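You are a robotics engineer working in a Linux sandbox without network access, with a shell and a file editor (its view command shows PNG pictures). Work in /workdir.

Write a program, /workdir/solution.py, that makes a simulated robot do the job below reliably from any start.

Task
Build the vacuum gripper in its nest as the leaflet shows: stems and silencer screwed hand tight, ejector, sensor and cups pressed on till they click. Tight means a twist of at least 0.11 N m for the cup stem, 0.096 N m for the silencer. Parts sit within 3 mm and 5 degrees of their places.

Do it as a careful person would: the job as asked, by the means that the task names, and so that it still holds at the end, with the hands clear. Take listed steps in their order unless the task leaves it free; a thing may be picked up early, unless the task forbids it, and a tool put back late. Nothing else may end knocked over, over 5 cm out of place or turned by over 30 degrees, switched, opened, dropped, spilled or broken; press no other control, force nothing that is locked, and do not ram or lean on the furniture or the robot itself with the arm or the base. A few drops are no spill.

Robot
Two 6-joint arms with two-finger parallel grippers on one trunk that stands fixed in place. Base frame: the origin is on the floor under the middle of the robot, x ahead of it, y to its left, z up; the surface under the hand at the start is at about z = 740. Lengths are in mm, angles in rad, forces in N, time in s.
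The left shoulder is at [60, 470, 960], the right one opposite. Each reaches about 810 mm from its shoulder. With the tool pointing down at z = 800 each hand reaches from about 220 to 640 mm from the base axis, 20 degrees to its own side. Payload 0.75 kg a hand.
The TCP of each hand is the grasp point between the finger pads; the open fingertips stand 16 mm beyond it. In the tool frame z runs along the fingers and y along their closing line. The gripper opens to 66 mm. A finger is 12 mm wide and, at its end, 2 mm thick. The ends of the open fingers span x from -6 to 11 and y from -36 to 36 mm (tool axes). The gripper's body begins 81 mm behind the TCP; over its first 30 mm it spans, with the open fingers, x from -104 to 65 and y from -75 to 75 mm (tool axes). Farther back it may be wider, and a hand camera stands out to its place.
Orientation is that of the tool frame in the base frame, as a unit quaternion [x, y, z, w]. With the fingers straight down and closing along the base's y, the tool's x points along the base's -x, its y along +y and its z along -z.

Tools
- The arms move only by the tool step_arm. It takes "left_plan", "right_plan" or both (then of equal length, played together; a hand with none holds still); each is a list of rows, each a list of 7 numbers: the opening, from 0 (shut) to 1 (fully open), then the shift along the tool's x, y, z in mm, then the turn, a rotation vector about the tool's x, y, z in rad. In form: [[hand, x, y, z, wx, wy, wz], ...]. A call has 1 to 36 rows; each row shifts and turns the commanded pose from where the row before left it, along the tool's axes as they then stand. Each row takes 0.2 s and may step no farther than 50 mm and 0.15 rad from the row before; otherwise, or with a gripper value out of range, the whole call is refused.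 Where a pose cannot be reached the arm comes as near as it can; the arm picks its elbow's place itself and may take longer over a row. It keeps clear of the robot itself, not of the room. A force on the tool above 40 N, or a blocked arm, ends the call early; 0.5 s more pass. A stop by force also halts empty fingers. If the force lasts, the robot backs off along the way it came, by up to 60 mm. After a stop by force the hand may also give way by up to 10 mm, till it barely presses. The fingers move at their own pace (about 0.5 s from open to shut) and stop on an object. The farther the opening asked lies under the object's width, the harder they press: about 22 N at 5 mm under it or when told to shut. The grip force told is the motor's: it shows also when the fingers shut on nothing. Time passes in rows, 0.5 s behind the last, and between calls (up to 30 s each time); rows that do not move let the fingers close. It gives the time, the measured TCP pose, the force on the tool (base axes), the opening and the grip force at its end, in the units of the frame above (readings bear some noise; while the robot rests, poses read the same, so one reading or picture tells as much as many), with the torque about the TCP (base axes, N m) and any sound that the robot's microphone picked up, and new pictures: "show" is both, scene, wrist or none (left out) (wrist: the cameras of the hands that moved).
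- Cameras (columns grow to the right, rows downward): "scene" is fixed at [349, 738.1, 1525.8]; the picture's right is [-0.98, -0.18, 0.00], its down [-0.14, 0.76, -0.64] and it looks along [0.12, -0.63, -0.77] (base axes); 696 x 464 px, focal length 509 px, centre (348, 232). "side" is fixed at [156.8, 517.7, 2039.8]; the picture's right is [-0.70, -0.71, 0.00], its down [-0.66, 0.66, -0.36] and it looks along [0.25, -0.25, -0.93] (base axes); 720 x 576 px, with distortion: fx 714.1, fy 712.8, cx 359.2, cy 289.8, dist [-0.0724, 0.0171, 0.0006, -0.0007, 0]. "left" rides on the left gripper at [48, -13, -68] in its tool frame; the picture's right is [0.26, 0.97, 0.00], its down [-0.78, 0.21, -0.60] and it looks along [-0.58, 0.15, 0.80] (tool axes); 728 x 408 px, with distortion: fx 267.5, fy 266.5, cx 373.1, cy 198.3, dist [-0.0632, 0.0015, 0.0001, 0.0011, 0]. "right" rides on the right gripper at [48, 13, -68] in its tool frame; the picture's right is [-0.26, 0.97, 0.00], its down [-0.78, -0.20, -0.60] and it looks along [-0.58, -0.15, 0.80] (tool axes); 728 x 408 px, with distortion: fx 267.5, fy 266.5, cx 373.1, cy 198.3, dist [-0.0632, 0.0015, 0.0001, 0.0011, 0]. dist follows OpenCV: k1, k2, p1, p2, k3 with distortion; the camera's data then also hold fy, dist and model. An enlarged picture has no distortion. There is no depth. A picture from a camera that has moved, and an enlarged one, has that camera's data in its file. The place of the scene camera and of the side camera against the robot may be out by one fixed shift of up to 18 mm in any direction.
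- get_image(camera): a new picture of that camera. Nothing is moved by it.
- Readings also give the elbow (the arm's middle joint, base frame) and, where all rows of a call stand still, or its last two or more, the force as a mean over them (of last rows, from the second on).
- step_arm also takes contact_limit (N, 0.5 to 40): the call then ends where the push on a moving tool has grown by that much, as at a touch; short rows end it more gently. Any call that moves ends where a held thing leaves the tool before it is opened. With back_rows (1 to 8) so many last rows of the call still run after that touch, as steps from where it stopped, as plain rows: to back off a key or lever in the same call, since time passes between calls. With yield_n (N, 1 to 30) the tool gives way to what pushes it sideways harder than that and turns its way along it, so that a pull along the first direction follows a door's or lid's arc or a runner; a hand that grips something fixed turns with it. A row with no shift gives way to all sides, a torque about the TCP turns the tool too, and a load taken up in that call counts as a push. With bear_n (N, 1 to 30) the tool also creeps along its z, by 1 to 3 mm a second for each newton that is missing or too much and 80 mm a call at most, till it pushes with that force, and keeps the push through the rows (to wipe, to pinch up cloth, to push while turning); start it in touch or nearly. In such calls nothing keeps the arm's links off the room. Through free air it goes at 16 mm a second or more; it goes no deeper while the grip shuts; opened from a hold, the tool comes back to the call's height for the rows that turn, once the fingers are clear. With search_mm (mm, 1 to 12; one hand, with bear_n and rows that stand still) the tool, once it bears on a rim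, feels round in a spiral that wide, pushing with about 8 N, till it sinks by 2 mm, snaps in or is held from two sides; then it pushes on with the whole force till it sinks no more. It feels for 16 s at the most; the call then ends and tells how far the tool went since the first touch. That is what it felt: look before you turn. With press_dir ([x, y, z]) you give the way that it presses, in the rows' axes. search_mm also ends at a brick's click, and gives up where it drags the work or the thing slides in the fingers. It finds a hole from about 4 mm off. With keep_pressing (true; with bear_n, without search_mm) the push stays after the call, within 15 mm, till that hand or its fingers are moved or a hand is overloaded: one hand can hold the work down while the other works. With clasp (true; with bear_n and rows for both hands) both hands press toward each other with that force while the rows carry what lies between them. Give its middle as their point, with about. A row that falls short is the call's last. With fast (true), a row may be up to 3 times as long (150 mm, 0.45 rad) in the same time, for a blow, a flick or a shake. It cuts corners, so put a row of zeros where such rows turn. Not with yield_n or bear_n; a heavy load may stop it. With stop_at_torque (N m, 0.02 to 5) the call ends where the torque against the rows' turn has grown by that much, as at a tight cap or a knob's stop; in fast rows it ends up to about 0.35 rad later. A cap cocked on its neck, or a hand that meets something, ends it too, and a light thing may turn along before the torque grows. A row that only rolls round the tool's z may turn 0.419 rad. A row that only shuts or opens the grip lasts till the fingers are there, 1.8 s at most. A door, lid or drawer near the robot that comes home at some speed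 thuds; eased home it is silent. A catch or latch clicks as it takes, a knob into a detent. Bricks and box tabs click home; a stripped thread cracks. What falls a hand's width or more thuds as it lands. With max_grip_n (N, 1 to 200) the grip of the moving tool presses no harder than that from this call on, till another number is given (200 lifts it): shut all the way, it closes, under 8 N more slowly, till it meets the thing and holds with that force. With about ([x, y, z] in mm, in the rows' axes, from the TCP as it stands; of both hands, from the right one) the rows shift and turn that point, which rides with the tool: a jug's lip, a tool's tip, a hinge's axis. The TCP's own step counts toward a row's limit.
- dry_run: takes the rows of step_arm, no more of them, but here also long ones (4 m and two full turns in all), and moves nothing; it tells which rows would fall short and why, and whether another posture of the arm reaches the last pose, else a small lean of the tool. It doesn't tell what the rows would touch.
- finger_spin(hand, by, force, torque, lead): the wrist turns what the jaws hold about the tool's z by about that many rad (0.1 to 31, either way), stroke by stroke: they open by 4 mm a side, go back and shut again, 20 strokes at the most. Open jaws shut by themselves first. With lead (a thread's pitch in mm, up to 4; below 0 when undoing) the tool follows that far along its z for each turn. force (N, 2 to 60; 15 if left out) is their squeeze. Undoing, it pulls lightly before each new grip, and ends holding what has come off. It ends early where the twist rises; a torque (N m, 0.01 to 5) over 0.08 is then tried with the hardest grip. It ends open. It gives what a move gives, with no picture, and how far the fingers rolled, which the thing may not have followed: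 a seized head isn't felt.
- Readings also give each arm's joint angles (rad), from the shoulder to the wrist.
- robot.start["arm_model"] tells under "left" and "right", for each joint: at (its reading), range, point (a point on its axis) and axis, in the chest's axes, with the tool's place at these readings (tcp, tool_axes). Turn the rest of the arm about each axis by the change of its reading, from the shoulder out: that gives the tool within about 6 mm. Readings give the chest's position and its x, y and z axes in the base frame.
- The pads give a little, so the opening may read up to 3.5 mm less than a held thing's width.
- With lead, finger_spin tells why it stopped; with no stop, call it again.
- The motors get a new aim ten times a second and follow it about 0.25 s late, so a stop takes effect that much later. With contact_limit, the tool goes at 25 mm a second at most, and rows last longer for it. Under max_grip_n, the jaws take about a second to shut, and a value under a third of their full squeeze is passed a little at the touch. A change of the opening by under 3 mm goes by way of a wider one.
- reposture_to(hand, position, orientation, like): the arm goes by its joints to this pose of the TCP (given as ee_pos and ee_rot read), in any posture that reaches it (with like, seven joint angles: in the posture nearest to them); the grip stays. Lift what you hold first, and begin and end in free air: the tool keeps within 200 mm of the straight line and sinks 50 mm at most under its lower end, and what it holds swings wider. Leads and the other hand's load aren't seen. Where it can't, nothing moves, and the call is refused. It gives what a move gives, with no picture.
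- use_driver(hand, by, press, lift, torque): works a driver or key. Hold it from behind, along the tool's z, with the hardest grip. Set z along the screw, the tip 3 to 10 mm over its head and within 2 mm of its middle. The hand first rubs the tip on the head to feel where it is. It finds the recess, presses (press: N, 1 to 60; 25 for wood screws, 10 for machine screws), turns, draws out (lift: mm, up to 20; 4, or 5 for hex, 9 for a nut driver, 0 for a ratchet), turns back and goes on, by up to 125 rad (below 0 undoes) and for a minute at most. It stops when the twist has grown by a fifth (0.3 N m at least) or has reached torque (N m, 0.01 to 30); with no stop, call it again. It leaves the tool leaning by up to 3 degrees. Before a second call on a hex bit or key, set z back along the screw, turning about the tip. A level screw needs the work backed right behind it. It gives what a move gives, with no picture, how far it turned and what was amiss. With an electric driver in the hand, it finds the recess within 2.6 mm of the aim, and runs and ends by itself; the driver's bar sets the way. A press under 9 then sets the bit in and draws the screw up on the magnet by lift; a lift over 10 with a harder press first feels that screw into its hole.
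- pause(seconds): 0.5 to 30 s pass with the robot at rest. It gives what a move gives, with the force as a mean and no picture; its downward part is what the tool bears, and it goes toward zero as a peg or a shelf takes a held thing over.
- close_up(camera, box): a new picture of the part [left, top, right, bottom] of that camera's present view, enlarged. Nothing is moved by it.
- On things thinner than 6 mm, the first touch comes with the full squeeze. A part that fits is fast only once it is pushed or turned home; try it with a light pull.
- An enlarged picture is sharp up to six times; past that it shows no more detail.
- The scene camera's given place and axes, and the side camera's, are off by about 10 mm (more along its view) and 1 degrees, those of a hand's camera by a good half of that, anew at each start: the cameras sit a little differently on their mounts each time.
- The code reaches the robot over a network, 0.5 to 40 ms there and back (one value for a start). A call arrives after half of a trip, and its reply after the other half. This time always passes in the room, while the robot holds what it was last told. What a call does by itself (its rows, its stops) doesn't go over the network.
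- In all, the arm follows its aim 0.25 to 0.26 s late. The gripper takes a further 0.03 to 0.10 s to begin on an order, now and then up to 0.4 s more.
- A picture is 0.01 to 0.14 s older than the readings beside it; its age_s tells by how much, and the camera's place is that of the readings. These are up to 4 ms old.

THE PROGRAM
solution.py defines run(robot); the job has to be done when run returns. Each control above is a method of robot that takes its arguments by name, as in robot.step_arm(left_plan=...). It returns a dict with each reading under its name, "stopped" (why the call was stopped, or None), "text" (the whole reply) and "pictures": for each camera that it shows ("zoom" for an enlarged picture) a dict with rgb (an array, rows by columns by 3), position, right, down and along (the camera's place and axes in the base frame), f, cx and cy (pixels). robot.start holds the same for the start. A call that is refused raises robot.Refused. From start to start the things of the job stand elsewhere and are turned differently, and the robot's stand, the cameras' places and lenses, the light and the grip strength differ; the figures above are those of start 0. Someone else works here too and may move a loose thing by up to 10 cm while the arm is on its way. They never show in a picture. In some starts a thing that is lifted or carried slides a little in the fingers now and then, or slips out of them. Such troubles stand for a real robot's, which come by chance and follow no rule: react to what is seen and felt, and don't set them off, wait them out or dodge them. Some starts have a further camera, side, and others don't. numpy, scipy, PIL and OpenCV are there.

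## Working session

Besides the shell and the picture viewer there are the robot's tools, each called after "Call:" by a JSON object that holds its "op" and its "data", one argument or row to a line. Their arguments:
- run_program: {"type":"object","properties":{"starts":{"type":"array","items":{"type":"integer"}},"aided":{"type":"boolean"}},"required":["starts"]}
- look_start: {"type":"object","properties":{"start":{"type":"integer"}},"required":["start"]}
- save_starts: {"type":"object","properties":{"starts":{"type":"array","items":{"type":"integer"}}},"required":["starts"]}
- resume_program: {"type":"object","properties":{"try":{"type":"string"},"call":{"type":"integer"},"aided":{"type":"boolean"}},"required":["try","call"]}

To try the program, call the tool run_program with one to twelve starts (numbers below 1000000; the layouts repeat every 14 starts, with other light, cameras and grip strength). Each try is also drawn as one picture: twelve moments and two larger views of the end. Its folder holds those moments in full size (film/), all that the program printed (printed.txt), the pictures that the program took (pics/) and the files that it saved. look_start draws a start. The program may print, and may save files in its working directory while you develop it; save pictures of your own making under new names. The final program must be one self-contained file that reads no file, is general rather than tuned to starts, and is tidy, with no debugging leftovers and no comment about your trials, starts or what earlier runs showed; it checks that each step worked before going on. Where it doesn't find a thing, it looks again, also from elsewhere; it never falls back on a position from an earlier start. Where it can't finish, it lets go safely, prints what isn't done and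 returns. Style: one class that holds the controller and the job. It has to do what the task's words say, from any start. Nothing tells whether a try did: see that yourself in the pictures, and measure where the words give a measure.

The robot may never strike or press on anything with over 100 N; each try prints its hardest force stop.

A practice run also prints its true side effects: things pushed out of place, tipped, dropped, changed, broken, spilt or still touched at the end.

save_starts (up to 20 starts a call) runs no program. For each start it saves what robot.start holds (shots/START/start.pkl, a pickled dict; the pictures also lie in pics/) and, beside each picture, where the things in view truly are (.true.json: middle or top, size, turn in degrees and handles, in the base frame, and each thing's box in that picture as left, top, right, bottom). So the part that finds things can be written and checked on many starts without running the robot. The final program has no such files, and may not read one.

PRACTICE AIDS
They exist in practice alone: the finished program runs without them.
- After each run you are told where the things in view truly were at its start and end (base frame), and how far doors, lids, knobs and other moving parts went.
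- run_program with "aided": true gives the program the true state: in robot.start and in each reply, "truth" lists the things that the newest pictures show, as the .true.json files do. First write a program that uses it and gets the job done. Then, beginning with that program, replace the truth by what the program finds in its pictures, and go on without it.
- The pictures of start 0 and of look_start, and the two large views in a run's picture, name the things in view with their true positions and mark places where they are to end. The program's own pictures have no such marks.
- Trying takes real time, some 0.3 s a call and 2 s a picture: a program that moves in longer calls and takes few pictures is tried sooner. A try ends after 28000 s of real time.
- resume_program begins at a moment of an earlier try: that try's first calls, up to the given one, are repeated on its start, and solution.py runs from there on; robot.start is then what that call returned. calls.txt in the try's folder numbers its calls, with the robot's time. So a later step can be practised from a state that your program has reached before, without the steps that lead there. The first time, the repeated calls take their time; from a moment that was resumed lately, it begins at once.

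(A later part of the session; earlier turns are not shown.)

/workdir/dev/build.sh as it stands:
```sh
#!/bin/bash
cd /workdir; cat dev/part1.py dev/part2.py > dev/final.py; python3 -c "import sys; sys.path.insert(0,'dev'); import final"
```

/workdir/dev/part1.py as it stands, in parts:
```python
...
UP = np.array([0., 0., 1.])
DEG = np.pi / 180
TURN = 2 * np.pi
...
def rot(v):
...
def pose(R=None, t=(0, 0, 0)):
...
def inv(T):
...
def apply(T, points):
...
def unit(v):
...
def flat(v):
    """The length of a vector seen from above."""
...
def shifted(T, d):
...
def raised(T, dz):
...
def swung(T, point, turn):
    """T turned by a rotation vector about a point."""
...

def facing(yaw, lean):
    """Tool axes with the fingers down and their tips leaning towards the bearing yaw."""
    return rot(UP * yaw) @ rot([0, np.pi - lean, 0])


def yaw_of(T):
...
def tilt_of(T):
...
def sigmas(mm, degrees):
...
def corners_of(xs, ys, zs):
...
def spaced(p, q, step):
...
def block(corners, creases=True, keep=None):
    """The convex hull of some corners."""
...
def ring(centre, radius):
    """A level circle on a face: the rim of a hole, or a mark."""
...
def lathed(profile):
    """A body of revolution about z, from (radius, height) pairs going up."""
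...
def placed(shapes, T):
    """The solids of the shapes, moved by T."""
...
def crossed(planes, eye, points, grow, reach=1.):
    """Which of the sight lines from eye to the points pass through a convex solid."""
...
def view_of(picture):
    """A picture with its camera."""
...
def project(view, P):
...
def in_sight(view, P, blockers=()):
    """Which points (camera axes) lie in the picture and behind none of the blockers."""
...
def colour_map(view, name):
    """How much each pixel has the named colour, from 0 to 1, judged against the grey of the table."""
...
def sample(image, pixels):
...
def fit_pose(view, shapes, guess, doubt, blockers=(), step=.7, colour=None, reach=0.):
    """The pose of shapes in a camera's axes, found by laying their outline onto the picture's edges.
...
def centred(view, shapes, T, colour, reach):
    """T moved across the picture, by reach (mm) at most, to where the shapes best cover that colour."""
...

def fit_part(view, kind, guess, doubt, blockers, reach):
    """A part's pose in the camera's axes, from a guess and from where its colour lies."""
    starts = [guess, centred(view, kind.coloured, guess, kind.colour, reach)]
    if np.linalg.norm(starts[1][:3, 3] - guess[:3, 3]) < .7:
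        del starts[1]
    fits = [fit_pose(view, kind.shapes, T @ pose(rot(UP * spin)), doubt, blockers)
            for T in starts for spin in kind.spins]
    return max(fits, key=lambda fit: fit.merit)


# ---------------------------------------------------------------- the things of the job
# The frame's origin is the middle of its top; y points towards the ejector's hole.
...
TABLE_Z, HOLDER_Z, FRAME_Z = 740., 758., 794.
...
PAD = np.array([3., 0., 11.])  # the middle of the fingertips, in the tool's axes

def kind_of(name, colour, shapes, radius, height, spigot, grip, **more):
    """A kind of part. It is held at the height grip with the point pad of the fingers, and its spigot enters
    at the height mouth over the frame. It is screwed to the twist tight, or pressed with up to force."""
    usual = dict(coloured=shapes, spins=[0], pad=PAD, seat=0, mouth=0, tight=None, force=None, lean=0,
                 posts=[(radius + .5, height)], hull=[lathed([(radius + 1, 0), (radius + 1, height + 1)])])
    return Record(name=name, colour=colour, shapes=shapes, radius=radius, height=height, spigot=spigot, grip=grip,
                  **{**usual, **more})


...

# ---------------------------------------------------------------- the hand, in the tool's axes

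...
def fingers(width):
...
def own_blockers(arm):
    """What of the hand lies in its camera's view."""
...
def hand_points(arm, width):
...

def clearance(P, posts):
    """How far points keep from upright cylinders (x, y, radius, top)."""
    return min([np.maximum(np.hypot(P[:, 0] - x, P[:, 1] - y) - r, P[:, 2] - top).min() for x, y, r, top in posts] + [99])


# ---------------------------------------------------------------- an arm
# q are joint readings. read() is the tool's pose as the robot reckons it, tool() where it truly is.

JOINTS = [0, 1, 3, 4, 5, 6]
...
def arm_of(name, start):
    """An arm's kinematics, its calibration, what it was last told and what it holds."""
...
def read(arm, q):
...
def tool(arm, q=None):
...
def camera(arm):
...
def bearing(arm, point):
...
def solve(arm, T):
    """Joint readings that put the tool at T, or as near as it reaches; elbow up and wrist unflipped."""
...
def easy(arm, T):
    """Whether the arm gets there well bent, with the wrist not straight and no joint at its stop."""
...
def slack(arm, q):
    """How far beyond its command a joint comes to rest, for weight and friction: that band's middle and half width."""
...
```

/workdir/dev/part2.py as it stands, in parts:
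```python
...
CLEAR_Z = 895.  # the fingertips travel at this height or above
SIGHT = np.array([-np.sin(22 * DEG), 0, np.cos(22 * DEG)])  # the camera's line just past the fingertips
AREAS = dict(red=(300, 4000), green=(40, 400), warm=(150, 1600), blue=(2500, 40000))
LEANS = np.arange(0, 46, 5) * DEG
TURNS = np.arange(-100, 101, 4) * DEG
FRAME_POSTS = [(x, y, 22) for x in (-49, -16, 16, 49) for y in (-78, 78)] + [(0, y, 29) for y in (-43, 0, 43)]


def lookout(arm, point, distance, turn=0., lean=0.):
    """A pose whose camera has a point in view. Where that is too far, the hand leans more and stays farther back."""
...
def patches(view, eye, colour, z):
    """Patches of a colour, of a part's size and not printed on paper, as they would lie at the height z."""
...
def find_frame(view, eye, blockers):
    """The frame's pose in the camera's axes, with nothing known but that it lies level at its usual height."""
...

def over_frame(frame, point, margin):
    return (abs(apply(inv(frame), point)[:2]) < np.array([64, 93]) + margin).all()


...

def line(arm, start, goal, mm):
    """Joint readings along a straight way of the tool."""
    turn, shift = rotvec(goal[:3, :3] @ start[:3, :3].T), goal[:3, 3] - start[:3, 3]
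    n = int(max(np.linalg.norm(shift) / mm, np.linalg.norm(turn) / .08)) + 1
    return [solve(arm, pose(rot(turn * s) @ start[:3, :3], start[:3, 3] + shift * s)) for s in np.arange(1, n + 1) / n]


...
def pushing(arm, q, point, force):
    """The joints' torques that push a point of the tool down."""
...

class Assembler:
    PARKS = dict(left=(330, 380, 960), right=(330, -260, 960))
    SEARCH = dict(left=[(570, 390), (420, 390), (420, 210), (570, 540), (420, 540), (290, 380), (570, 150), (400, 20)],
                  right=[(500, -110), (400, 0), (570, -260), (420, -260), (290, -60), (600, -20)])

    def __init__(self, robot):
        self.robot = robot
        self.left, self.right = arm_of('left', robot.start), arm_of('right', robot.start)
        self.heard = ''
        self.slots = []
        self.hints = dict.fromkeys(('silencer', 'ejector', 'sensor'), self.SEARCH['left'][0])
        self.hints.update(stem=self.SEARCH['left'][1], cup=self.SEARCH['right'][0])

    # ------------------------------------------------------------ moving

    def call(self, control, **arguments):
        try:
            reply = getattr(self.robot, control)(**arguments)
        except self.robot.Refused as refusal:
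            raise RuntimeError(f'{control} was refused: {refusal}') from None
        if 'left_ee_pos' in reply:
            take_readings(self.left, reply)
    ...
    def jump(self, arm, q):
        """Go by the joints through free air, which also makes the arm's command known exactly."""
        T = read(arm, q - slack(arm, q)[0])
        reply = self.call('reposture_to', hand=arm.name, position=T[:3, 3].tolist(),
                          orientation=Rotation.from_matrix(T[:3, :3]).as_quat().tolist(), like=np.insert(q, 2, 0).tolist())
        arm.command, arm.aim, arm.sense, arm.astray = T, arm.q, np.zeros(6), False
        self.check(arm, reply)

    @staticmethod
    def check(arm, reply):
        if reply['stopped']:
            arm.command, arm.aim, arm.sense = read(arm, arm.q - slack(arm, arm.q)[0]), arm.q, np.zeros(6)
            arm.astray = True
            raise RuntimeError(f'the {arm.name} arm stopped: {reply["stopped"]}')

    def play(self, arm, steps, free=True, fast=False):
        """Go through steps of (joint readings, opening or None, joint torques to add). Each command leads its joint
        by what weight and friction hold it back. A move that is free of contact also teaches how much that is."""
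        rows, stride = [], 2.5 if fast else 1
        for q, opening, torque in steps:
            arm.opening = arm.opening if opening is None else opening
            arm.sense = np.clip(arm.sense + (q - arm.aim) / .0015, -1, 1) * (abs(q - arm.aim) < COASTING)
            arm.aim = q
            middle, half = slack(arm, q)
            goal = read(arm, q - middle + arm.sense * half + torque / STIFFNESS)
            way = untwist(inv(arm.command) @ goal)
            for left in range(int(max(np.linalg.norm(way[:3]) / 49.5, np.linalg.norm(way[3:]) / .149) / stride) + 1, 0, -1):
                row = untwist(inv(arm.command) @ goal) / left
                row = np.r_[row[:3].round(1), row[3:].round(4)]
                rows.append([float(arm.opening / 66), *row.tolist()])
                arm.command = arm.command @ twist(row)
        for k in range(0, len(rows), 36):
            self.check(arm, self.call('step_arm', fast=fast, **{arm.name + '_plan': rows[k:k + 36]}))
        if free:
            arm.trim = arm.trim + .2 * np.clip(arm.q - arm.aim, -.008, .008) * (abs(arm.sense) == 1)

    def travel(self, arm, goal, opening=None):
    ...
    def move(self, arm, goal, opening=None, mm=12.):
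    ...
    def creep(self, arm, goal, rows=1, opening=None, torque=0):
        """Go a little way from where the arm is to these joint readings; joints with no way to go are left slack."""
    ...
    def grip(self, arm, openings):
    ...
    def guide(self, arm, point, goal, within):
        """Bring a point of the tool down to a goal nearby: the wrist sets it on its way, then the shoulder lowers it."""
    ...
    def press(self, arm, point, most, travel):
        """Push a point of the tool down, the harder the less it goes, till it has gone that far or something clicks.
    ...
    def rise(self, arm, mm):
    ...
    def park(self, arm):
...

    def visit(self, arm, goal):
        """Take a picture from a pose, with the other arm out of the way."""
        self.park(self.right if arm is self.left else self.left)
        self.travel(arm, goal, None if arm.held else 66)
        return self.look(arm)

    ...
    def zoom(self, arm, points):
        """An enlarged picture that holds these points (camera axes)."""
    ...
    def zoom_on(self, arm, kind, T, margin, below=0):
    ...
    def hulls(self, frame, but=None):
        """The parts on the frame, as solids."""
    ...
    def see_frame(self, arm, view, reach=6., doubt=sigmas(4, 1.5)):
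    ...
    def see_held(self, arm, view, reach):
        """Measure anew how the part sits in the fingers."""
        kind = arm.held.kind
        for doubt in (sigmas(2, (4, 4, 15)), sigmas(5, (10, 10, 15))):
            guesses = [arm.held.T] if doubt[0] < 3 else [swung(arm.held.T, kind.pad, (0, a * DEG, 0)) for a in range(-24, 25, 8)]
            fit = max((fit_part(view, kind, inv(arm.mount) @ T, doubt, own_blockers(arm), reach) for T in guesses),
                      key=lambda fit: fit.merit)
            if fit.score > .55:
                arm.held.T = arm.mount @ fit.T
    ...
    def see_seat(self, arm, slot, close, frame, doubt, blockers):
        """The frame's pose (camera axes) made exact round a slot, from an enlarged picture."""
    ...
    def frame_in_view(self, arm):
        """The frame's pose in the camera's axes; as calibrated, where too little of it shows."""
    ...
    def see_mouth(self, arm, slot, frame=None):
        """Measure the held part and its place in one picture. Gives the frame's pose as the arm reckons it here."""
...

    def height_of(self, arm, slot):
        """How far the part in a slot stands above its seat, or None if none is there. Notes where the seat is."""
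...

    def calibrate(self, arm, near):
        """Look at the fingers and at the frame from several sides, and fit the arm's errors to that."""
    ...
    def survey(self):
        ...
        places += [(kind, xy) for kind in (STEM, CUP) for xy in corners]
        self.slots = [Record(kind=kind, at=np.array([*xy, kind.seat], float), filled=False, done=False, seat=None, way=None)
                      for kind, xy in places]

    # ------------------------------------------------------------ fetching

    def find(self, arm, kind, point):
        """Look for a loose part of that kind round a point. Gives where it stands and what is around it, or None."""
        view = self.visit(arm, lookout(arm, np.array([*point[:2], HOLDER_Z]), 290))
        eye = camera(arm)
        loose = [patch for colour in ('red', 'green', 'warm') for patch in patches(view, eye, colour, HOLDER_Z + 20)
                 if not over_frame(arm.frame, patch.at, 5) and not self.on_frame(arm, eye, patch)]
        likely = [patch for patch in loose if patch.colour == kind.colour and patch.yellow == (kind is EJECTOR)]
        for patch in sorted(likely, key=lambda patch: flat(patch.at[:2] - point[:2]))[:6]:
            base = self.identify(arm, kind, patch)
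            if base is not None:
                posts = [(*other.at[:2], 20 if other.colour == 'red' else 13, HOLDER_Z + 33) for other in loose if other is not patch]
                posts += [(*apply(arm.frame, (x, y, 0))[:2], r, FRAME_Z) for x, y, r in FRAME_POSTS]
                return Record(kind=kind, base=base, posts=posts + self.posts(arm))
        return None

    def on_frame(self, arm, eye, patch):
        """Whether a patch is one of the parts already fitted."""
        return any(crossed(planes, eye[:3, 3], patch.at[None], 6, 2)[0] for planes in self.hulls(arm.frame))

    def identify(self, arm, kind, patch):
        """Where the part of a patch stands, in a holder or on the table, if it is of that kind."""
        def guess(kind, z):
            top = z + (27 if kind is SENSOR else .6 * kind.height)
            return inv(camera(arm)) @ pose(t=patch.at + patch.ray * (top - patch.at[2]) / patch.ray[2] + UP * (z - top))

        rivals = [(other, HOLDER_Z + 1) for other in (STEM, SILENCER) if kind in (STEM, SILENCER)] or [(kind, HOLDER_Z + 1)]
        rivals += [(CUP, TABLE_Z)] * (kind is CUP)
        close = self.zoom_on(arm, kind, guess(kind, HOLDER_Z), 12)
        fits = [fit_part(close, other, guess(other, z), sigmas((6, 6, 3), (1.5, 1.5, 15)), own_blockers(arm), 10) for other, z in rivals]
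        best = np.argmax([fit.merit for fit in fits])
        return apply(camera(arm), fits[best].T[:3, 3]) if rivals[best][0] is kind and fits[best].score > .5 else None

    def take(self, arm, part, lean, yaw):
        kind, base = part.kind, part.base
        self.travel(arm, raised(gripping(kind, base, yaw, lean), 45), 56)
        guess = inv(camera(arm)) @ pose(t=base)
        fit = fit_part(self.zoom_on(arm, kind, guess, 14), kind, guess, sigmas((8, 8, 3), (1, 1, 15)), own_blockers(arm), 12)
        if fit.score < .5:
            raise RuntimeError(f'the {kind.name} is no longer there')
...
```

```bash
cd /workdir; cp dev/part1.py dev/part1_v30.py; cp dev/part2.py dev/part2_v30.py; cp dev/harness.py dev/harness_v30.py
python3 - <<'E'
import re
s=open('dev/part1.py').read()
s=s.replace('''def facing(yaw, lean):''','''def yawed(T, point, yaw):
    """T turned about the upright through a point till it has that yaw."""
    return swung(T, point, UP * (yaw - yaw_of(T)))


def facing(yaw, lean):''')
a=s.index('def fit_part('); b=s.index('# ---------------------------------------------------------------- the things of the job')
s=s[:a]+'''def fit_part(view, kind, guess, doubt, blockers, reach, whole=False):
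    """A part's pose in the camera's axes, from a guess and from where its colour lies; whole: with its spigot."""
    starts = [centred(view, kind.coloured, guess, kind.colour, reach)]
    if np.linalg.norm(starts[0][:3, 3] - guess[:3, 3]) > .7:
        starts.append(guess)
    fits = [fit_pose(view, kind.whole if whole else kind.shapes, T @ pose(rot(UP * spin)), doubt, blockers)
            for T in starts for spin in kind.spins]
    return max(fits, key=lambda fit: fit.merit)


'''+s[b:]
a=s.index('def kind_of('); b=s.index('# ---------------------------------------------------------------- the hand, in the tool')
s=s[:a]+'''def kind_of(name, colour, shapes, radius, height, spigot, bore, grip, **more):
    """A kind of part. It is held at the height grip with the point pad of the fingers, and its spigot (of the
    radius bore) enters at the height mouth over the frame. It is screwed to the twist tight, or pressed with up
    to force. middle is the height of its colour; slope is that of its axis when it lies on the table."""
    usual = dict(coloured=shapes, middle=.5 * height, spins=[0], pad=PAD, seat=0, mouth=0, tight=None, force=None,
                 lean=0, slope=0, posts=[(radius + .5, height)],
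                 hull=[lathed([(radius + 1, 0), (radius + 1, height + 1)])],
                 whole=shapes + [lathed([(bore - .5, -spigot), (bore, .5 - spigot), (bore, 0)])] if spigot else shapes)
    return Record(name=name, colour=colour, shapes=shapes, radius=radius, height=height, spigot=spigot, grip=grip,
                  **{**usual, **more})


HEXAGON = [(r * np.cos(a), r * np.sin(a), z) for a in np.arange(6) * 60 * DEG
           for r, z in ((10.4, .6), (10.4, 5.4), (9.7, 6))]
SILENCER = kind_of('silencer', 'warm', [lathed([(9, 6), (9, 27), (7, 30)]), block(HEXAGON)], 9, 30, 7, 5, 14,
                   spins=np.array([0, 20, 40]) * DEG, tight=.096)
EJECTOR = kind_of('ejector', 'warm', [lathed([(10.2, 0), (11, .8), (11, 5), (11, 7), (11, 23.2), (10.2, 24)]),
                                      ring((0, 0, 24.2), 5)], 11, 24, 13, 6.5, 13, force=24)
CAP = [(6.5, 26), (6.5, 28.2), (5.7, 29)]
SENSOR = kind_of('sensor', 'green', [lathed([(8.2, 0), (9, .8), (9, 25.2), (8.2, 26), *CAP])], 9, 29, 11, 4.3, 14,
                 coloured=[lathed(CAP)], middle=27.5, force=20)
STEM = kind_of('stem', 'warm', [lathed([(10, 0), (10.8, 1.2), (10.8, 16.8), (10, 18), (7.5, 18), (7.5, 23.2),
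                                        (6.8, 24), (4, 24), (4, 31.5), (3, 33)])], 11, 33, 8, 5.5, 10,
               posts=[(11, 18), (7.5, 24), (4, 33)], middle=13, tight=.11)
CUP = kind_of('cup', 'red', [lathed([(9, 0), (9, 11), (15, 14), (15, 15), (10.5, 18), (15, 21), (15, 22), (11.5, 24),
                                     (18, 29), (17.5, 29.6)])], 18, 29.6, 0, 0, 29,
              pad=np.array([1.5, 0., -2.]), middle=18, seat=24, mouth=33, force=12, lean=19 * DEG, slope=7 * DEG)


def gripping(kind, base, yaw, lean):
    """The tool's pose to hold a part that stands at base. From the side it is held with the fingertips."""
    R = facing(yaw, lean)
    pad, height = (kind.pad, kind.grip) if abs(lean) < 48 * DEG else (PAD, min(kind.grip, 18))
    return pose(R, base + UP * height - R @ pad)


def lying(kind, spot, heading):
    """The pose of a part that lies on a spot with its top towards a heading."""
    R = rot(UP * heading) @ rot([0, np.pi / 2 - kind.slope, 0])
    return pose(R, spot + UP * min(kind.radius, 15) - R[:, 2] * kind.height / 2)


def resting(T):
    """A round part's pose without its spin: exactly on end where it nearly is, else with its x downwards."""
    axis = T[:3, 2]
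    if abs(axis[2]) > .95:
        return pose(np.diag([1, np.sign(axis[2]), np.sign(axis[2])]), T[:3, 3])
    side = unit(np.cross(UP, axis))
    return pose(np.c_[np.cross(side, axis), side, axis], T[:3, 3])


def upright(T):
    return T[2, 2] > .95


'''+s[b:]
a=s.index('def clearance('); b=s.index('# ---------------------------------------------------------------- an arm')
s=s[:a]+'''def clearance(P, posts):
    """How far points keep from upright cylinders (x, y, radius, top), up to 15 mm."""
    x, y, radius, top = np.reshape(posts, (-1, 4)).T
    P = P[P[:, 2] < top.max(initial=0) + 15]
    return np.maximum(np.hypot(P[:, :1] - x, P[:, 1:2] - y) - radius, P[:, 2:] - top).min(initial=15)


'''+s[b:]
open('dev/part1.py','w').write(s)

s=open('dev/part2.py').read()
head=s[:s.index('def over_frame(')]
head=head.replace("green=(40, 400)","green=(20, 400)").replace("LEANS = np.arange(0, 46, 5) * DEG\n","""LEANS = np.arange(0, 56, 5) * DEG
ASIDE = np.array([90, -90, 70, -70, 110, -110, 140, -130]) * DEG  # leans to a part's axis that serve to turn it over
HEADINGS = np.arange(0, 360, 15) * DEG
""").replace("for y in (-43, 0, 43)]\n","for y in (-43, 0, 43)]\nFLANGE = block(corners_of((-26, 26), (-26, 26), (-46, -24)))\nTABLE = (0, 0, 9999, TABLE_Z)\n")
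mid='''def fit_resting(view, eye, kind, rest, blockers, reach):
    """Measure a part that rests about like that. rest is the pose found, in the base frame."""
    axes = abs(rest[:3, :3].T)
    doubt = sigmas(axes @ (8, 8, 3), np.maximum(axes @ (1, 1, 10), (1, 5 * abs(rest[2, 0]), 15)))
    fit = fit_part(view, kind, inv(eye) @ rest, doubt, blockers, reach, not upright(rest))
    fit.kind, fit.rest = kind, resting(eye @ fit.T)
    return fit


def clutter(view, eye, blockers, middle):
    """Of a grid on the table round a point: where something else than bare table shows, and where it is hidden."""
    steps = np.arange(-180, 181, 6.)
    P = np.array(corners_of(middle[0] + steps, middle[1] + steps, [TABLE_Z + 6]))
    taken = np.max([colour_map(view, name) for name in ('dark', 'blue', 'red', 'warm')], axis=0)
    taken = sample(taken, project(view, apply(inv(eye), P)))[0] > .7
    shown = in_sight(view, apply(inv(eye), P), blockers)
    return P[shown & taken], P[~shown]


def low_posts(points):
    return [(x, y, 3, HOLDER_Z) for x, y, _ in points]


def opening_for(kind):
    return 2 * kind.radius + 15


def holds(arm, kind, rest, lean):
    """The tool's poses that hold a resting part at that lean to its axis: one for each of TURNS if it is on end."""
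    T, base = rest @ gripping(kind, np.zeros(3), np.pi * (lean < 0), lean), rest[:3, 3]
    return [yawed(T, base, bearing(arm, base) + turn) for turn in TURNS] if abs(rest[2, 2]) > .95 else [T]


def room(arm, kind, poses, posts):
    """For each pose, how far the open hand keeps from other things and from the leaflet's side of the table;
    negative where the arm does not get there easily. The fingers may brush low things if they have to."""
    hand, posts = hand_points(arm, opening_for(kind)), np.array([*posts, TABLE])
    low, back = posts[:, 3] <= HOLDER_Z, max(arm.frame[0, 3] + 70, apply(poses[0], PAD)[0] + 50)
    out = np.full(len(poses), -1.)
    for k, T in enumerate(poses):
        if T[2, 2] < -.4 and easy(arm, T) and easy(arm, raised(T, 5)):
            P = apply(T, hand)
            out[k] = min(clearance(P, posts[~low]), clearance(P[hand[:, 2] < -30], posts[low]),
                         4.1 + 2 * max(clearance(P, posts[low]), 0), (back + .5 * (P[:, 2] - TABLE_Z) - P[:, 0]).min())
    return out


def grasp(arm, kind, rest, lean, posts):
    """The best pose of the tool to hold a resting part at that lean, or None."""
    poses = holds(arm, kind, rest, lean)
    free = minimum_filter1d(room(arm, kind, poses, posts), 3, mode='nearest')
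    worth = np.where(free > 4, np.minimum(free, 12) - 2 * abs(TURNS[:len(poses)]), -99)
    return poses[worth.argmax()] if free.max() > 4 else None


def stances(arm, kind, base, posts):
    """The ways to fit a part at base, best first: a lean, the yaws that the hand can swing between,
    and the yaw from which its camera sees the hole. A well bent elbow moves more exactly."""
    ways, mouth = [], base + UP * (kind.mouth - kind.seat)
    for lean in LEANS[LEANS >= kind.lean]:
        poses = holds(arm, kind, pose(t=base), lean)
        free = np.flatnonzero(room(arm, kind, poses, posts) > 3)
        for run in np.split(free, np.flatnonzero(np.diff(free) > 1) + 1):
            if len(run) > 4:
                yaws = bearing(arm, base) + TURNS[run]
                sight = np.array([clearance(spaced(apply(poses[k], arm.mount[:3, 3]), mouth, 3), posts) for k in run])
                stretch = np.array([max(0, 1 - solve(arm, poses[k])[2]) for k in run])
                edge = np.minimum(run - run[0], run[-1] - run) < 2
                best = np.argmax(sight - 4 * abs(yaws - yaws.mean()) - 20 * edge - 25 * stretch)
                worth = np.ptp(yaws) - 1.5 * stretch[best] if kind.tight else min(np.ptp(yaws), 1) - 4 * stretch[best]
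                ways.append(Record(lean=lean, low=yaws[0], high=yaws[-1], yaw=yaws[best], worth=worth - 2.5 * lean))
    return sorted(ways, key=lambda way: -way.worth)


def standing(arm, base, yaw):
    """The tool's pose at that yaw with the held part upright at base."""
    return yawed(pose(t=base) @ inv(arm.held.T), base, yaw)


'''
mid+=s[s.index('def line(arm'):s.index('class Assembler:')]
cls=s[s.index('class Assembler:'):s.index('    # ------------------------------------------------------------ fetching')]
a=cls.index("    SEARCH ="); b=cls.index("    # ------------------------------------------------------------ moving")
cls=cls[:a]+'''    SEARCH = corners_of((300, 430, 560), range(-330, 631, 160), [HOLDER_Z])
    BETWEEN = np.array([380., 0., TABLE_Z])  # a part of the table that both hands reach

    def __init__(self, robot):
        self.robot = robot
        self.left, self.right = arm_of('left', robot.start), arm_of('right', robot.start)
        self.heard = ''
        self.slots = []
        self.stock = {}  # where a part of each kind was last seen in its holder
        self.clue = None  # where the part now wanted was last seen or felt

'''+cls[b:]
a=cls.index("    @staticmethod\n    def check"); b=cls.index("    def play(")
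cls=cls[:a]+'''    def check(self, arm, reply):
        trouble = reply['stopped']
        if arm.held and (arm.width < arm.held.kind.radius or 'left the tool' in str(trouble)):
            trouble = f'the {arm.held.kind.name} has left the fingers'
            arm.held, self.clue = None, apply(tool(arm), PAD)
        if trouble:
            sag = np.maximum(np.subtract(*slack(arm, arm.q)), 0)
            arm.command, arm.aim, arm.sense, arm.astray = read(arm, arm.q - sag), arm.q, np.zeros(6), True
            raise RuntimeError(f'the {arm.name} arm stopped: {trouble}')

'''+cls[b:]
cls=cls.replace("self.park(self.right if arm is self.left else self.left)","self.park(self.other(arm))")
cls=cls.replace("    def visit(","    def other(self, arm):\n        return self.right if arm is self.left else self.left\n\n    def visit(")
cls=cls.replace("range(-24, 25, 8)","range(-40, 41, 8)")
cls=cls.replace("filled=False, done=False, seat=None, way=None)","filled=False, done=False, seat=None, ways=None,\n                             height=None, fast=False, turned=0, twists=[])")
a=cls.index("    def height_of("); b=cls.index("    def calibrate(")
cls=cls[:a]+'''    def see_slot(self, arm, slot):
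        """Measure whether a slot is filled, how far its part stands above the seat, and where the seat is."""
        kind, frame = slot.kind, self.frame_in_view(arm)
        close = self.zoom_on(arm, kind, frame @ pose(t=slot.at + 4 * UP), 12, slot.at[2] + 4)
        frame = self.see_seat(arm, slot, close, frame, 2, placed(kind.hull, frame @ pose(t=slot.at)))
        blockers, doubt = own_blockers(arm) + self.hulls(frame, slot), sigmas((.5, .5, 2), (2, 2, 15))
        fit = max((fit_pose(close, kind.shapes, frame @ pose(rot(UP * spin), slot.at + UP * z), doubt, blockers)
                   for z in np.arange(0, kind.mouth - kind.seat + kind.spigot, 2.5) for spin in kind.spins),
                  key=lambda fit: fit.merit)
        slot.filled, slot.seat = fit.score > .5, apply(camera(arm) @ frame, slot.at)
        slot.height = (inv(frame) @ fit.T)[2, 3] - slot.at[2]

'''+cls[b:]
rest='''    # ------------------------------------------------------------ fetching

    def loose(self, view, eye, frame):
        """The patches in a picture that may be loose parts within reach."""
        fixed = self.hulls(frame) + placed([FLANGE], frame)
        return [patch for colour in ('red', 'green', 'warm') for patch in patches(view, eye, colour, HOLDER_Z + 15)
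                if 200 < patch.at[0] < 700 and min(flat(patch.at - arm.points[1]) for arm in (self.left, self.right)) < 720
                and not any(crossed(planes, eye[:3, 3], patch.at[None], 6, 2)[0] for planes in fixed)]

    def places(self, kind):
        """Where to look for a part: where it or its like last was, where the scene camera shows its colour, all over."""
        known = [point for point in (self.clue, self.stock.get(kind.name)) if point is not None]
        yield from known
        self.park(self.right)
        self.park(self.left)
        view = view_of(self.call('get_image', camera='scene')['pictures']['scene'])
        shown = [patch.at for patch in self.loose(view, view.place, self.left.frame) if patch.colour == kind.colour]
        yield from sorted(shown, key=lambda point: flat(point - self.left.frame[:3, 3]) < 120)
        yield from sorted(np.array(self.SEARCH), key=lambda point: flat(point - (known + [self.BETWEEN])[0]))

    def find(self, arm, kind, point, skipped):
        """Look round a point for a loose part of that kind. Gives how it rests and what is around it, or None."""
        view = self.visit(arm, lookout(arm, np.array([*point[:2], HOLDER_Z]), 290))
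        eye = camera(arm)
        loose = self.loose(view, eye, arm.frame)
        likely = [patch for patch in loose if patch.colour == kind.colour and patch.yellow == (kind is EJECTOR)
                  and all(flat(patch.at - spot) > 25 for spot in skipped)]
        for patch in sorted(likely, key=lambda patch: flat(patch.at - point))[:6]:
            rest = self.identify(arm, kind, patch)
            if rest is not None:
                posts = [(*other.at[:2], 20 if other.colour == 'red' else 13, HOLDER_Z + 33) for other in loose
                         if flat(other.at - patch.at) > 15]
                posts += [(*apply(arm.frame, (x, y, 0))[:2], r, FRAME_Z) for x, y, r in FRAME_POSTS]
                posts += low_posts(clutter(view, eye, own_blockers(arm) + placed(kind.hull, inv(eye) @ rest), patch.at)[0])
                return Record(kind=kind, rest=rest, at=patch.at, posts=posts + self.posts(arm))
        return None

    def identify(self, arm, kind, patch):
        """How the part of a patch rests (upright, upside down or lying), if it is of that kind."""
        eye, blockers = camera(arm), own_blockers(arm)
        close = self.zoom(arm, apply(inv(eye), patch.at + corners_of((-38, 38), (-38, 38), (-15, 5))))

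        def tried(kind, rest):
            middle = apply(rest, UP * kind.middle)
            along = patch.at + patch.ray * (middle[2] - patch.at[2]) / patch.ray[2]
            return fit_resting(close, eye, kind, shifted(rest, along - middle), blockers, 10)

        def best():
            fits.sort(key=lambda fit: -fit.merit)
            return fits[0]

        fits = [tried(other, pose(t=UP * (HOLDER_Z + 1))) for other in ((STEM, SILENCER) if kind.tight else [kind])]
        if kind is CUP:
            fits += [tried(kind, pose(t=UP * TABLE_Z))]
        fits += [tried(kind, pose(rot([np.pi, 0, 0]), UP * (TABLE_Z + kind.height)))]
        if best().score < .9:
            fits += [tried(kind, lying(kind, UP * TABLE_Z, heading)) for heading in HEADINGS]
            if not upright(best().rest):
                fits += [tried(kind, raised(fit.rest, dz)) for fit in fits[:2] for dz in (0, 9, 18, 36, 54)]
        return best().rest if best().kind is kind and best().score > .5 else None

    def take(self, arm, part, goal):
        """Pick a part up, with the tool about at goal."""
        kind = part.kind
        self.travel(arm, raised(goal, 45), 56)
        close = self.zoom_on(arm, kind, inv(camera(arm)) @ part.rest, 14, kind.spigot)
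        fit = fit_resting(close, camera(arm), kind, part.rest, own_blockers(arm), 12)
        if fit.score < .5:
            raise RuntimeError(f'the {kind.name} is no longer there')
        seen, goal = camera(arm) @ fit.T, fit.rest @ inv(part.rest) @ goal
        self.move(arm, raised(goal, 32), opening_for(kind))
        self.guide(arm, PAD, apply(raised(goal, 32), PAD), 2.5)
        self.move(arm, raised(goal, 4), mm=8)
        self.guide(arm, PAD, apply(goal, PAD), 1)
        held = Record(kind=kind, T=inv(tool(arm)) @ seen, rest=fit.rest, goal=goal, seated=False, patience=1)
        self.grip(arm, [0, 0, 0])
        if not 1.3 * kind.radius < arm.width < 2 * kind.radius + 2:
            raise RuntimeError(f'the fingers missed the {kind.name}')
        arm.held, self.heard = held, ''
        self.rise(arm, 55)
        self.see_held(arm, self.zoom_on(arm, kind, inv(arm.mount) @ held.T, 10), 6)

    def let_go(self, arm, kind):
        self.creep(arm, arm.q, 2)
        arm.held = None
        self.grip(arm, np.linspace(arm.width, opening_for(kind), 4)[[1, 2, 3, 3]])
        self.rise(arm, 42)

    def set_down(self, arm):
        """Put the held part where it is to rest."""
        held, kind = arm.held, arm.held.kind
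        depth = kind.spigot * upright(held.rest)

        def over(gap):
            T = standing(arm, held.rest[:3, 3], yaw_of(held.goal)) if upright(held.rest) else held.goal
            return raised(T, depth + gap)

        self.travel(arm, over(15))
        if held.patience > -2:
            self.see_held(arm, self.zoom_on(arm, kind, inv(arm.mount) @ held.T, 10), 8)
        self.move(arm, over(10))
        self.guide(arm, held.T[:3, 3], apply(over(3), held.T[:3, 3]), 1)
        self.press(arm, held.T[:3, 3], 1.5, depth + 7)
        self.let_go(arm, kind)
        self.clue = held.rest[:3, 3]

    def put_aside(self, arm, part, lean):
        """Put a part on a bare spot: a cup upright where the left hand can take it at that lean, else lying so that
        the left hand can raise it. Tells whether that could be done."""
        kind = part.kind
        picks = [(own, grasp(arm, kind, part.rest, own, part.posts)) for own in (*LEANS, *ASIDE)]
        picks = [(own, goal) for own, goal in picks if goal is not None]
        if not picks:
            return False
        view = self.visit(arm, lookout(arm, self.BETWEEN + (40, 0, 0), 380))
        taken, hidden = clutter(view, camera(arm), own_blockers(arm), self.BETWEEN)
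        spots = self.BETWEEN + corners_of(range(-80, 61, 20), range(-100, 121, 20), [0])
        bare = flat(np.vstack([taken, hidden])[:, None] - spots).min(0, initial=60)
        spots = [spots[k] for k in np.argsort(flat(spots - self.BETWEEN) - 5 * bare) if bare[k] > 38][:15]
        posts = [post for post in part.posts if post[3] > HOLDER_Z] + low_posts(taken)
        headings = sorted(HEADINGS, key=lambda heading: np.cos(heading - bearing(self.left, self.BETWEEN)))
        stood = [pose(t=spot) for spot in spots if kind is CUP]
        laid = [lying(kind, spot, heading) for spot in spots for heading in headings]
        for rests, then in ((stood, lean), (laid, LEANS[-1])):
            for own, pick in picks:
                for rest in rests:
                    goal = grasp(arm, kind, rest, own, posts)
                    if goal is not None and grasp(self.left, kind, rest, then, posts) is not None:
                        self.take(arm, part, pick)
                        arm.held.rest, arm.held.goal, arm.held.patience = rest, goal, 0
                        self.set_down(arm)
                        return True
        return False

    def fetch(self, slot):
        """Get a part for a slot into the left hand."""
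        kind, left = slot.kind, self.left
        leans = [way.lean for way in slot.ways[:1 if kind is CUP else None]]
        seen, skipped = [], dict(left=[], right=[])
        for place in self.places(kind):
            looks = [(left if place[1] > -20 else self.right, place)] * all(flat(place - point) > 50 for point in seen)
            while looks and len(seen) < 40:
                arm, point = looks.pop()
                seen.append(point)
                part = self.find(arm, kind, point, skipped[arm.name])
                if part is None:
                    continue
                self.clue = part.at
                if upright(part.rest) and part.rest[2, 3] > TABLE_Z + 9:
                    self.stock[kind.name] = part.at
                rest = part.rest if arm is left else shifted(left.frame @ inv(arm.frame) @ part.rest, (10, -15, 0))
                goals = (grasp(left, kind, rest, lean, part.posts) for lean in leans)
                goal = next((goal for goal in goals if goal is not None), None)
                if goal is not None and arm is left:
                    return self.take(left, part, goal)
                if goal is not None and not skipped['left'] or self.put_aside(arm, part, leans[0]):
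                    looks.append((left, self.clue))
                else:
                    skipped[arm.name].append(part.at)
                    if flat(part.at - self.other(arm).points[1]) < 720:
                        looks.append((self.other(arm), part.at))
        raise RuntimeError(f'no {kind.name} is found within reach')

    # ------------------------------------------------------------ fitting

    def engage(self, arm, slot, way):
        """Put the held part's spigot into its hole, or the held cup over its barb."""
        kind = slot.kind
        mouth = np.array([*slot.at[:2], kind.mouth])

        def tip():
            return apply(arm.held.T, -UP * kind.spigot)

        def hover(frame, gap):
            return standing(arm, apply(frame, mouth) + UP * (kind.spigot + gap), way.yaw)

        self.park(self.right)
        self.travel(arm, hover(arm.frame, 18))
        frame = self.see_mouth(arm, slot)
        for offset in ((0, 0), (0, 0), (.8, 0), (-.8, 0), (0, .8), (0, -.8)):
            aside = rot(UP * way.yaw) @ (*offset, 0)
            self.move(arm, hover(frame, 7), mm=4)
            self.guide(arm, tip(), apply(frame, mouth) + aside + 4 * UP, 1)
            frame = self.see_mouth(arm, slot, frame)
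            self.guide(arm, tip(), apply(frame, mouth) + aside + .3 * UP, .4)
            arm.held.seated = self.press(arm, tip(), 3, 3)
            if not arm.held.seated:
                frame = self.see_mouth(arm, slot, frame)
                miss = apply(inv(frame) @ tool(arm), tip()) - mouth
                arm.held.seated = miss[2] < -1.8 and flat(miss) < 2
            if arm.held.seated:
                slot.seat = apply(frame, slot.at)
                return
            self.rise(arm, 9)
            frame = self.see_mouth(arm, slot)
        raise RuntimeError(f'the {kind.name} does not go in')

    def screw(self, arm, slot, way, most):
        """Turn the part clockwise in strokes, by about that much at most, till the twist is well above what is asked.
        Tells whether it is."""
        kind, fast = slot.kind, bool(way.lean < 8 * DEG)

        def swing(start, end, opening, force):
            yaws = np.linspace(start, end, int(abs(end - start) / (.28 if fast else .14)) + 2)[1:]
            base = slot.seat + UP * np.clip(4 - slot.turned / TURN, 1, 4)
            qs = [solve(arm, standing(arm, base, yaw) if arm.held else gripping(kind, base, yaw, way.lean)) for yaw in yaws]
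            return [(q, opening, pushing(arm, q, kind.pad, force)) for q in qs]

        start, limit = way.yaw if arm.held else way.high, slot.turned + most
        while True:
            steps = [(arm.aim, 0, 0)] * 3
            pieces = int((start - way.low) / (45 * DEG)) + 1 if slot.turned + start - way.low > 3.3 * TURN else 1
            yaws = np.linspace(start, way.low, pieces + 1)
            for a, b in zip(yaws, yaws[1:]):
                self.play(arm, steps + swing(a, b, 0, 1), False, fast)
                steps, slot.turned = [], slot.turned + a - b
                if arm.width < kind.radius:
                    raise RuntimeError(f'the {kind.name} is not in the fingers')
                slot.twists.append(max(arm.twist - kind.tight - .025, 0) * (slot.turned > 3.3 * TURN))
                if sum(slot.twists[-6:]) > .09:
                    return True
            if slot.turned > limit:
                return False
            arm.held, start = None, way.high
            self.play(arm, [(arm.aim, opening_for(kind), 0)] * 2 + swing(way.low, way.high, None, 0), True, fast)

    def push_on(self, arm, top, way, most, travel):
        """Press on a place with the ends of the fingers. Tells whether something clicked."""
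        ends, R, self.heard = np.array([3., 0., 16.]), facing(way.yaw, way.lean), ''
        self.travel(arm, pose(R, top + UP * 15 - R @ ends), 8)
        self.guide(arm, ends, top + UP, .6)
        clicked = self.press(arm, ends, most, travel)
        self.creep(arm, arm.q, 2)
        self.rise(arm, 30)
        return clicked

    def insert(self, arm, slot):
        """Fetch a part and put it in. From an awkward stance a thread is only started."""
        kind = slot.kind
        if not arm.held:
            self.fetch(slot)
        lean = np.arctan2(-arm.held.T[0, 2], -arm.held.T[2, 2])
        way = min(slot.ways, key=lambda way: abs(way.lean - lean))
        slot.fast, slot.turned, slot.twists = False, 0, []
        self.engage(arm, slot, way)
        if kind.tight:
            slot.fast = self.screw(arm, slot, way, 6 * TURN if way.worth > slot.ways[0].worth - .5 else 0)
        else:
            slot.fast = self.press(arm, arm.held.T[:3, 3], kind.force, kind.mouth - kind.seat + kind.spigot + 2)
        self.let_go(arm, kind)

    def drive_home(self, arm, slot):
        """Screw or press home a part that stands in its place."""
        kind, way = slot.kind, slot.ways[0]
        if kind.tight:
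            goal = gripping(kind, slot.seat + 3 * UP, way.high, way.lean)
            self.move(arm, raised(goal, 32), opening_for(kind))
            self.guide(arm, PAD, apply(raised(goal, 32), PAD), 2.5)
            self.move(arm, goal, mm=8)
            slot.fast = self.screw(arm, slot, way, 6 * TURN)
            self.let_go(arm, kind)
        else:
            top = slot.seat + UP * (kind.height + slot.height - 4 * (kind is CUP))
            clicked = self.push_on(arm, top, way, kind.force + 6, slot.height + 6)
            slot.fast = slot.fast or clicked or slot.height < 1

    def inspect(self, arm, slot):
        way = slot.ways[0]
        self.park(self.right)
        self.travel(arm, raised(gripping(slot.kind, apply(arm.frame, slot.at), way.yaw, way.lean), 45), 56)
        self.see_slot(arm, slot)

    def level(self):
        """See that the frame lies where it did, and flat in its nest; press it down where it does not."""
        arm = self.left
        for _ in range(3):
            view = self.visit(arm, lookout(arm, arm.frame[:3, 3], 260))
            fit = self.see_frame(arm, view, 12, sigmas(10, 4))
            fit = fit if fit.share > .6 else find_frame(view, camera(arm), own_blockers(arm))
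            if not fit or fit.share < .5:
                raise RuntimeError('the frame is not found')
            seen = camera(arm) @ fit.T
            turn = (yaw_of(seen) - yaw_of(arm.frame) + np.pi / 2) % np.pi - np.pi / 2
            if flat(seen[:3, 3] - arm.frame[:3, 3]) > 8 or abs(turn) > 4 * DEG:
                frame = pose(rot(UP * turn) @ arm.frame[:3, :3], (*seen[:2, 3], arm.frame[2, 3]))
                self.right.frame, arm.frame = frame @ inv(arm.frame) @ self.right.frame, frame
            if tilt_of(seen) < 2.5 * DEG or arm.held:
                return
            top = max(apply(seen, [(0, -78, 0), (0, 78, 0)]), key=lambda point: point[2])
            for way in stances(arm, SENSOR, top - 9 * UP, self.posts(arm))[:1]:
                self.push_on(arm, top, way, 15, 15)
        raise RuntimeError('the frame does not lie flat')

    def fit(self, slot):
        """One go at a slot, from whatever state it is in."""
        arm, kind, again = self.left, slot.kind, slot.ways is not None
        if again:
            self.level()
        slot.ways = stances(arm, kind, apply(arm.frame, slot.at), self.posts(arm, slot))
        if not slot.ways:
            raise RuntimeError(f'the place of the {kind.name} is out of reach')
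        if again and not arm.held:
            self.inspect(arm, slot)
        if not slot.filled:
            self.insert(arm, slot)
            self.inspect(arm, slot)
        for _ in range(2):
            if slot.filled and not (slot.fast and slot.height < 2):
                self.drive_home(arm, slot)
                self.inspect(arm, slot)
        if not (slot.filled and slot.fast and slot.height < 2):
            raise RuntimeError(f'the {kind.name} is not home')
        slot.done, self.clue = True, None

    # ------------------------------------------------------------ the job

    def recover(self):
        """Get both hands into free air. A part in its hole stays there; one that gives trouble is put down."""
        for arm in (self.left, self.right):
            if arm.held and arm.held.seated:
                arm.held = None
            if apply(tool(arm), PAD)[2] < CLEAR_Z - 40:
                self.creep(arm, arm.q, 3, None if arm.held else min(max(arm.width + 14, 30), 66))
                self.rise(arm, CLEAR_Z - apply(tool(arm), PAD)[2])
            if arm.astray:
                self.jump(arm, arm.q)
            if arm.held:
                arm.held.patience -= 1
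                if arm.held.patience < 0:
                    self.set_down(arm)

    def persist(self, work, *arguments):
        """Try a piece of work some times over. Tells whether it was done."""
        for attempt in range(6):
            try:
                if attempt:
                    self.recover()
                work(*arguments)
                return True
            except RuntimeError as trouble:
                print('Trouble:', trouble)
        return False

    def finish(self):
        self.recover()
        for arm in (self.left, self.right):
            if arm.held:
                self.set_down(arm)
            self.park(arm)

    def run(self):
        built = (self.slots or self.persist(self.survey)) and all(slot.done or self.persist(self.fit, slot) for slot in self.slots)
        built = built and self.persist(self.level)
        self.persist(self.finish)
        missing = [slot.kind.name for slot in self.slots if not slot.done] if self.slots else ['all parts']
        print('The vacuum gripper is built.' if built else 'Not done: ' + (', '.join(missing) or 'levelling the frame'))


def run(robot):
    Assembler(robot).run()
'''
open('dev/part2.py','w').write(head+mid+cls+rest)
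E
bash dev/build.sh; python3 -m pyflakes dev/final.py 2>&1 | head; grep identify runs/030_start1/dev.txt | cut -c1-170 | head -50
```

```text
python3.13: No module named pyflakes
#40 t47  identify left silencer [635.1 431.3 778.0] stem:0.18/0.66/91 sile:0.65/2.43/238 [639.2 431.8 758.3] [630, 419, 770] y-104 t0 z[751, 788]
#109 t162  identify left ejector [645.3 482.5 778.0] ejec:0.82/4.20/398 [651.3 484.8 758.1] [643, 472, 764] y-104 t0 z[745, 782]
#164 t221  identify left sensor [630.8 378.9 778.0] sens:0.73/2.35/299 [626.9 379.4 758.1] [617, 367, 766] y-103 t0 z[747, 784]
#272 t317  identify left stem [473.5 383.2 778.0] stem:0.72/2.80/367 sile:0.27/1.25/100 [478.2 382.8 759.5] [468, 373, 771] y-82 t0 z[750, 791]
#361 t491  identify left stem [483.0 337.3 778.0] stem:0.72/3.22/346 sile:0.30/1.60/108 [486.0 335.9 758.9] [475, 326, 771] y-82 t0 z[750, 791]
#422 t594  identify left stem [468.4 428.3 778.0] stem:0.67/2.25/362 sile:0.33/1.22/120 [471.5 430.5 758.3] [462, 421, 771] y-82 t0 z[750, 791]
#532 t776  identify left stem [460.6 476.7 778.0] stem:0.71/2.34/387 sile:0.35/1.30/121 [463.9 478.0 758.4] [455, 469, 771] y-82 t0 z[750, 791]
#605 t891  identify right cup [555.6 -160.1 778.0] cup:0.73/3.31/383 [552.7 -160.8 758.9] [557, -160, 773] y-107 t0 z[758, 787]
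#642 t934  identify left cup [395.3 13.9 778.0] cup:0.71/3.33/304 [399.7 10.2 739.8] [384, 2, 755] y-94 t0 z[740, 769]
#698 t988  identify right cup [535.1 -223.7 778.0] cup:0.65/3.67/241 [533.0 -223.3 759.5] [537, -223, 773] y-107 t0 z[758, 787]
#724 t1022  identify left cup [395.0 13.2 778.0] cup:0.73/3.39/318 [399.2 9.7 739.8] [383, 1, 755] y-79 t0 z[740, 769]
#763 t1064  identify right cup [579.5 -100.7 778.0] cup:0.79/2.86/209 [572.7 -98.2 759.4] [576, -97, 773] y-107 t0 z[758, 787]
#790 t1099  identify left cup [395.4 13.2 778.0] cup:0.78/3.30/336 [399.4 9.9 740.6] [384, 1, 755] y-88 t0 z[740, 769]
#832 t1144  identify right cup [593.7 -33.0 778.0] cup:0.77/2.76/435 [592.4 -35.2 758.7] [596, -34, 773] y-107 t0 z[758, 787]
#868 t1185  identify left cup [395.8 13.1 778.0] cup:0.75/3.25/321 [398.7 10.1 740.5] [384, 1, 755] y-117 t0 z[740, 769]
#879 t1201  identify right cup [438.0 26.9 778.0] cup:0.22/0.79/126 False [435, 40, 755] y-68 t83 z[730, 780]
#880 t1201  identify right cup [835.4 234.7 778.0] cup:0.28/2.01/196 False [574, 227, 833] y-59 t0 z[818, 848]
#884 t1205  identify right cup [442.0 30.7 778.0] cup:0.18/0.58/105 False [435, 40, 755] y-68 t83 z[730, 780]
#885 t1205  identify right cup [838.5 235.1 778.0] cup:0.26/2.06/183 False [574, 227, 833] y-59 t0 z[818, 848]
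#889 t1209  identify right cup [431.3 23.0 778.0] cup:0.26/0.98/114 False [435, 40, 755] y-68 t83 z[730, 780]
#895 t1216  identify left cup [454.8 64.9 778.0] cup:0.15/1.00/76 False [474, 73, 833] y-68 t0 z[818, 848]
#901 t1223  identify right cup [427.6 31.3 778.0] cup:0.28/1.27/151 False [435, 40, 755] y-68 t83 z[730, 780]
#907 t1230  identify left cup [442.1 55.7 778.0] cup:0.21/0.84/92 False [435, 40, 755] y-68 t83 z[730, 780]
#926 t1249  identify right cup [420.4 27.0 778.0] cup:0.29/1.66/171 False [435, 40, 755] y-68 t83 z[730, 780]
#932 t1255  identify left cup [853.6 4.4 778.0] cup:0.00/0.00/0 False [572, 71, 833] y-77 t0 z[818, 848]
#950 t1272  identify right cup [438.8 27.1 778.0] cup:0.20/0.73/107 False [435, 40, 755] y-68 t83 z[730, 780]
#951 t1272  identify right cup [837.5 238.0 778.0] cup:0.30/1.96/213 False [574, 227, 833] y-59 t0 z[818, 848]
#955 t1276  identify right cup [442.6 31.0 778.0] cup:0.13/0.56/72 False [435, 40, 755] y-68 t83 z[730, 780]
#956 t1276  identify right cup [760.6 -81.9 778.0] cup:0.15/1.41/49 False [572, 71, 833] y-77 t0 z[818, 848]
#957 t1276  identify right cup [840.8 237.3 778.0] cup:0.28/1.95/195 False [574, 227, 833] y-59 t0 z[818, 848]
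#961 t1281  identify right cup [439.5 27.8 778.0] cup:0.14/0.46/77 False [435, 40, 755] y-68 t83 z[730, 780]
#962 t1281  identify right cup [835.6 238.2 778.0] cup:0.30/2.07/214 False [574, 227, 833] y-59 t0 z[818, 848]
#966 t1285  identify right cup [441.6 30.2 778.0] cup:0.11/0.51/64 False [435, 40, 755] y-68 t83 z[730, 780]
#967 t1285  identify right cup [837.5 234.4 778.0] cup:0.29/1.97/207 False [574, 227, 833] y-59 t0 z[818, 848]
#971 t1289  identify right cup [431.7 23.3 778.0] cup:0.23/0.92/104 False [435, 40, 755] y-68 t83 z[730, 780]
#982 t1302  identify right cup [427.1 30.9 778.0] cup:0.27/1.28/142 False [435, 40, 755] y-68 t83 z[730, 780]
#988 t1308  identify left cup [441.8 55.7 778.0] cup:0.15/0.79/75 False [435, 40, 755] y-68 t83 z[730, 780]
#1007 t1328  identify right cup [420.3 26.7 778.0] cup:0.31/1.69/178 False [435, 40, 755] y-68 t83 z[730, 780]
#1013 t1334  identify left cup [853.9 3.5 778.0] cup:0.00/0.00/0 False [572, 71, 833] y-77 t0 z[818, 848]
#1031 t1351  identify right cup [439.2 27.6 778.0] cup:0.15/0.46/83 False [435, 40, 755] y-68 t83 z[730, 780]
#1032 t1351  identify right cup [836.4 237.7 778.0] cup:0.29/2.03/207 False [574, 227, 833] y-59 t0 z[818, 848]
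#1036 t1355  identify right cup [441.4 30.0 778.0] cup:0.15/0.54/86 False [435, 40, 755] y-68 t83 z[730, 780]
#1037 t1355  identify right cup [840.6 235.4 778.0] cup:0.27/2.02/193 False [574, 227, 833] y-59 t0 z[818, 848]
#1041 t1360  identify right cup [439.0 27.6 778.0] cup:0.17/0.50/89 False [435, 40, 755] y-68 t83 z[730, 780]
#1042 t1360  identify right cup [835.8 238.0 778.0] cup:0.28/1.95/199 False [574, 227, 833] y-59 t0 z[818, 848]
#1046 t1364  identify right cup [441.8 29.6 778.0] cup:0.15/0.55/87 False [435, 40, 755] y-68 t83 z[730, 780]
#1047 t1364  identify right cup [839.3 235.6 778.0] cup:0.26/1.98/181 False [574, 227, 833] y-59 t0 z[818, 848]
#1051 t1368  identify right cup [432.2 23.5 778.0] cup:0.24/0.98/112 False [435, 40, 755] y-68 t83 z[730, 780]
#1062 t1381  identify right cup [427.2 31.3 778.0] cup:0.26/1.27/142 False [435, 40, 755] y-68 t83 z[730, 780]
#1068 t1388  identify left cup [441.6 55.8 778.0] cup:0.20/0.80/94 False [435, 40, 755] y-68 t83 z[730, 780]
```

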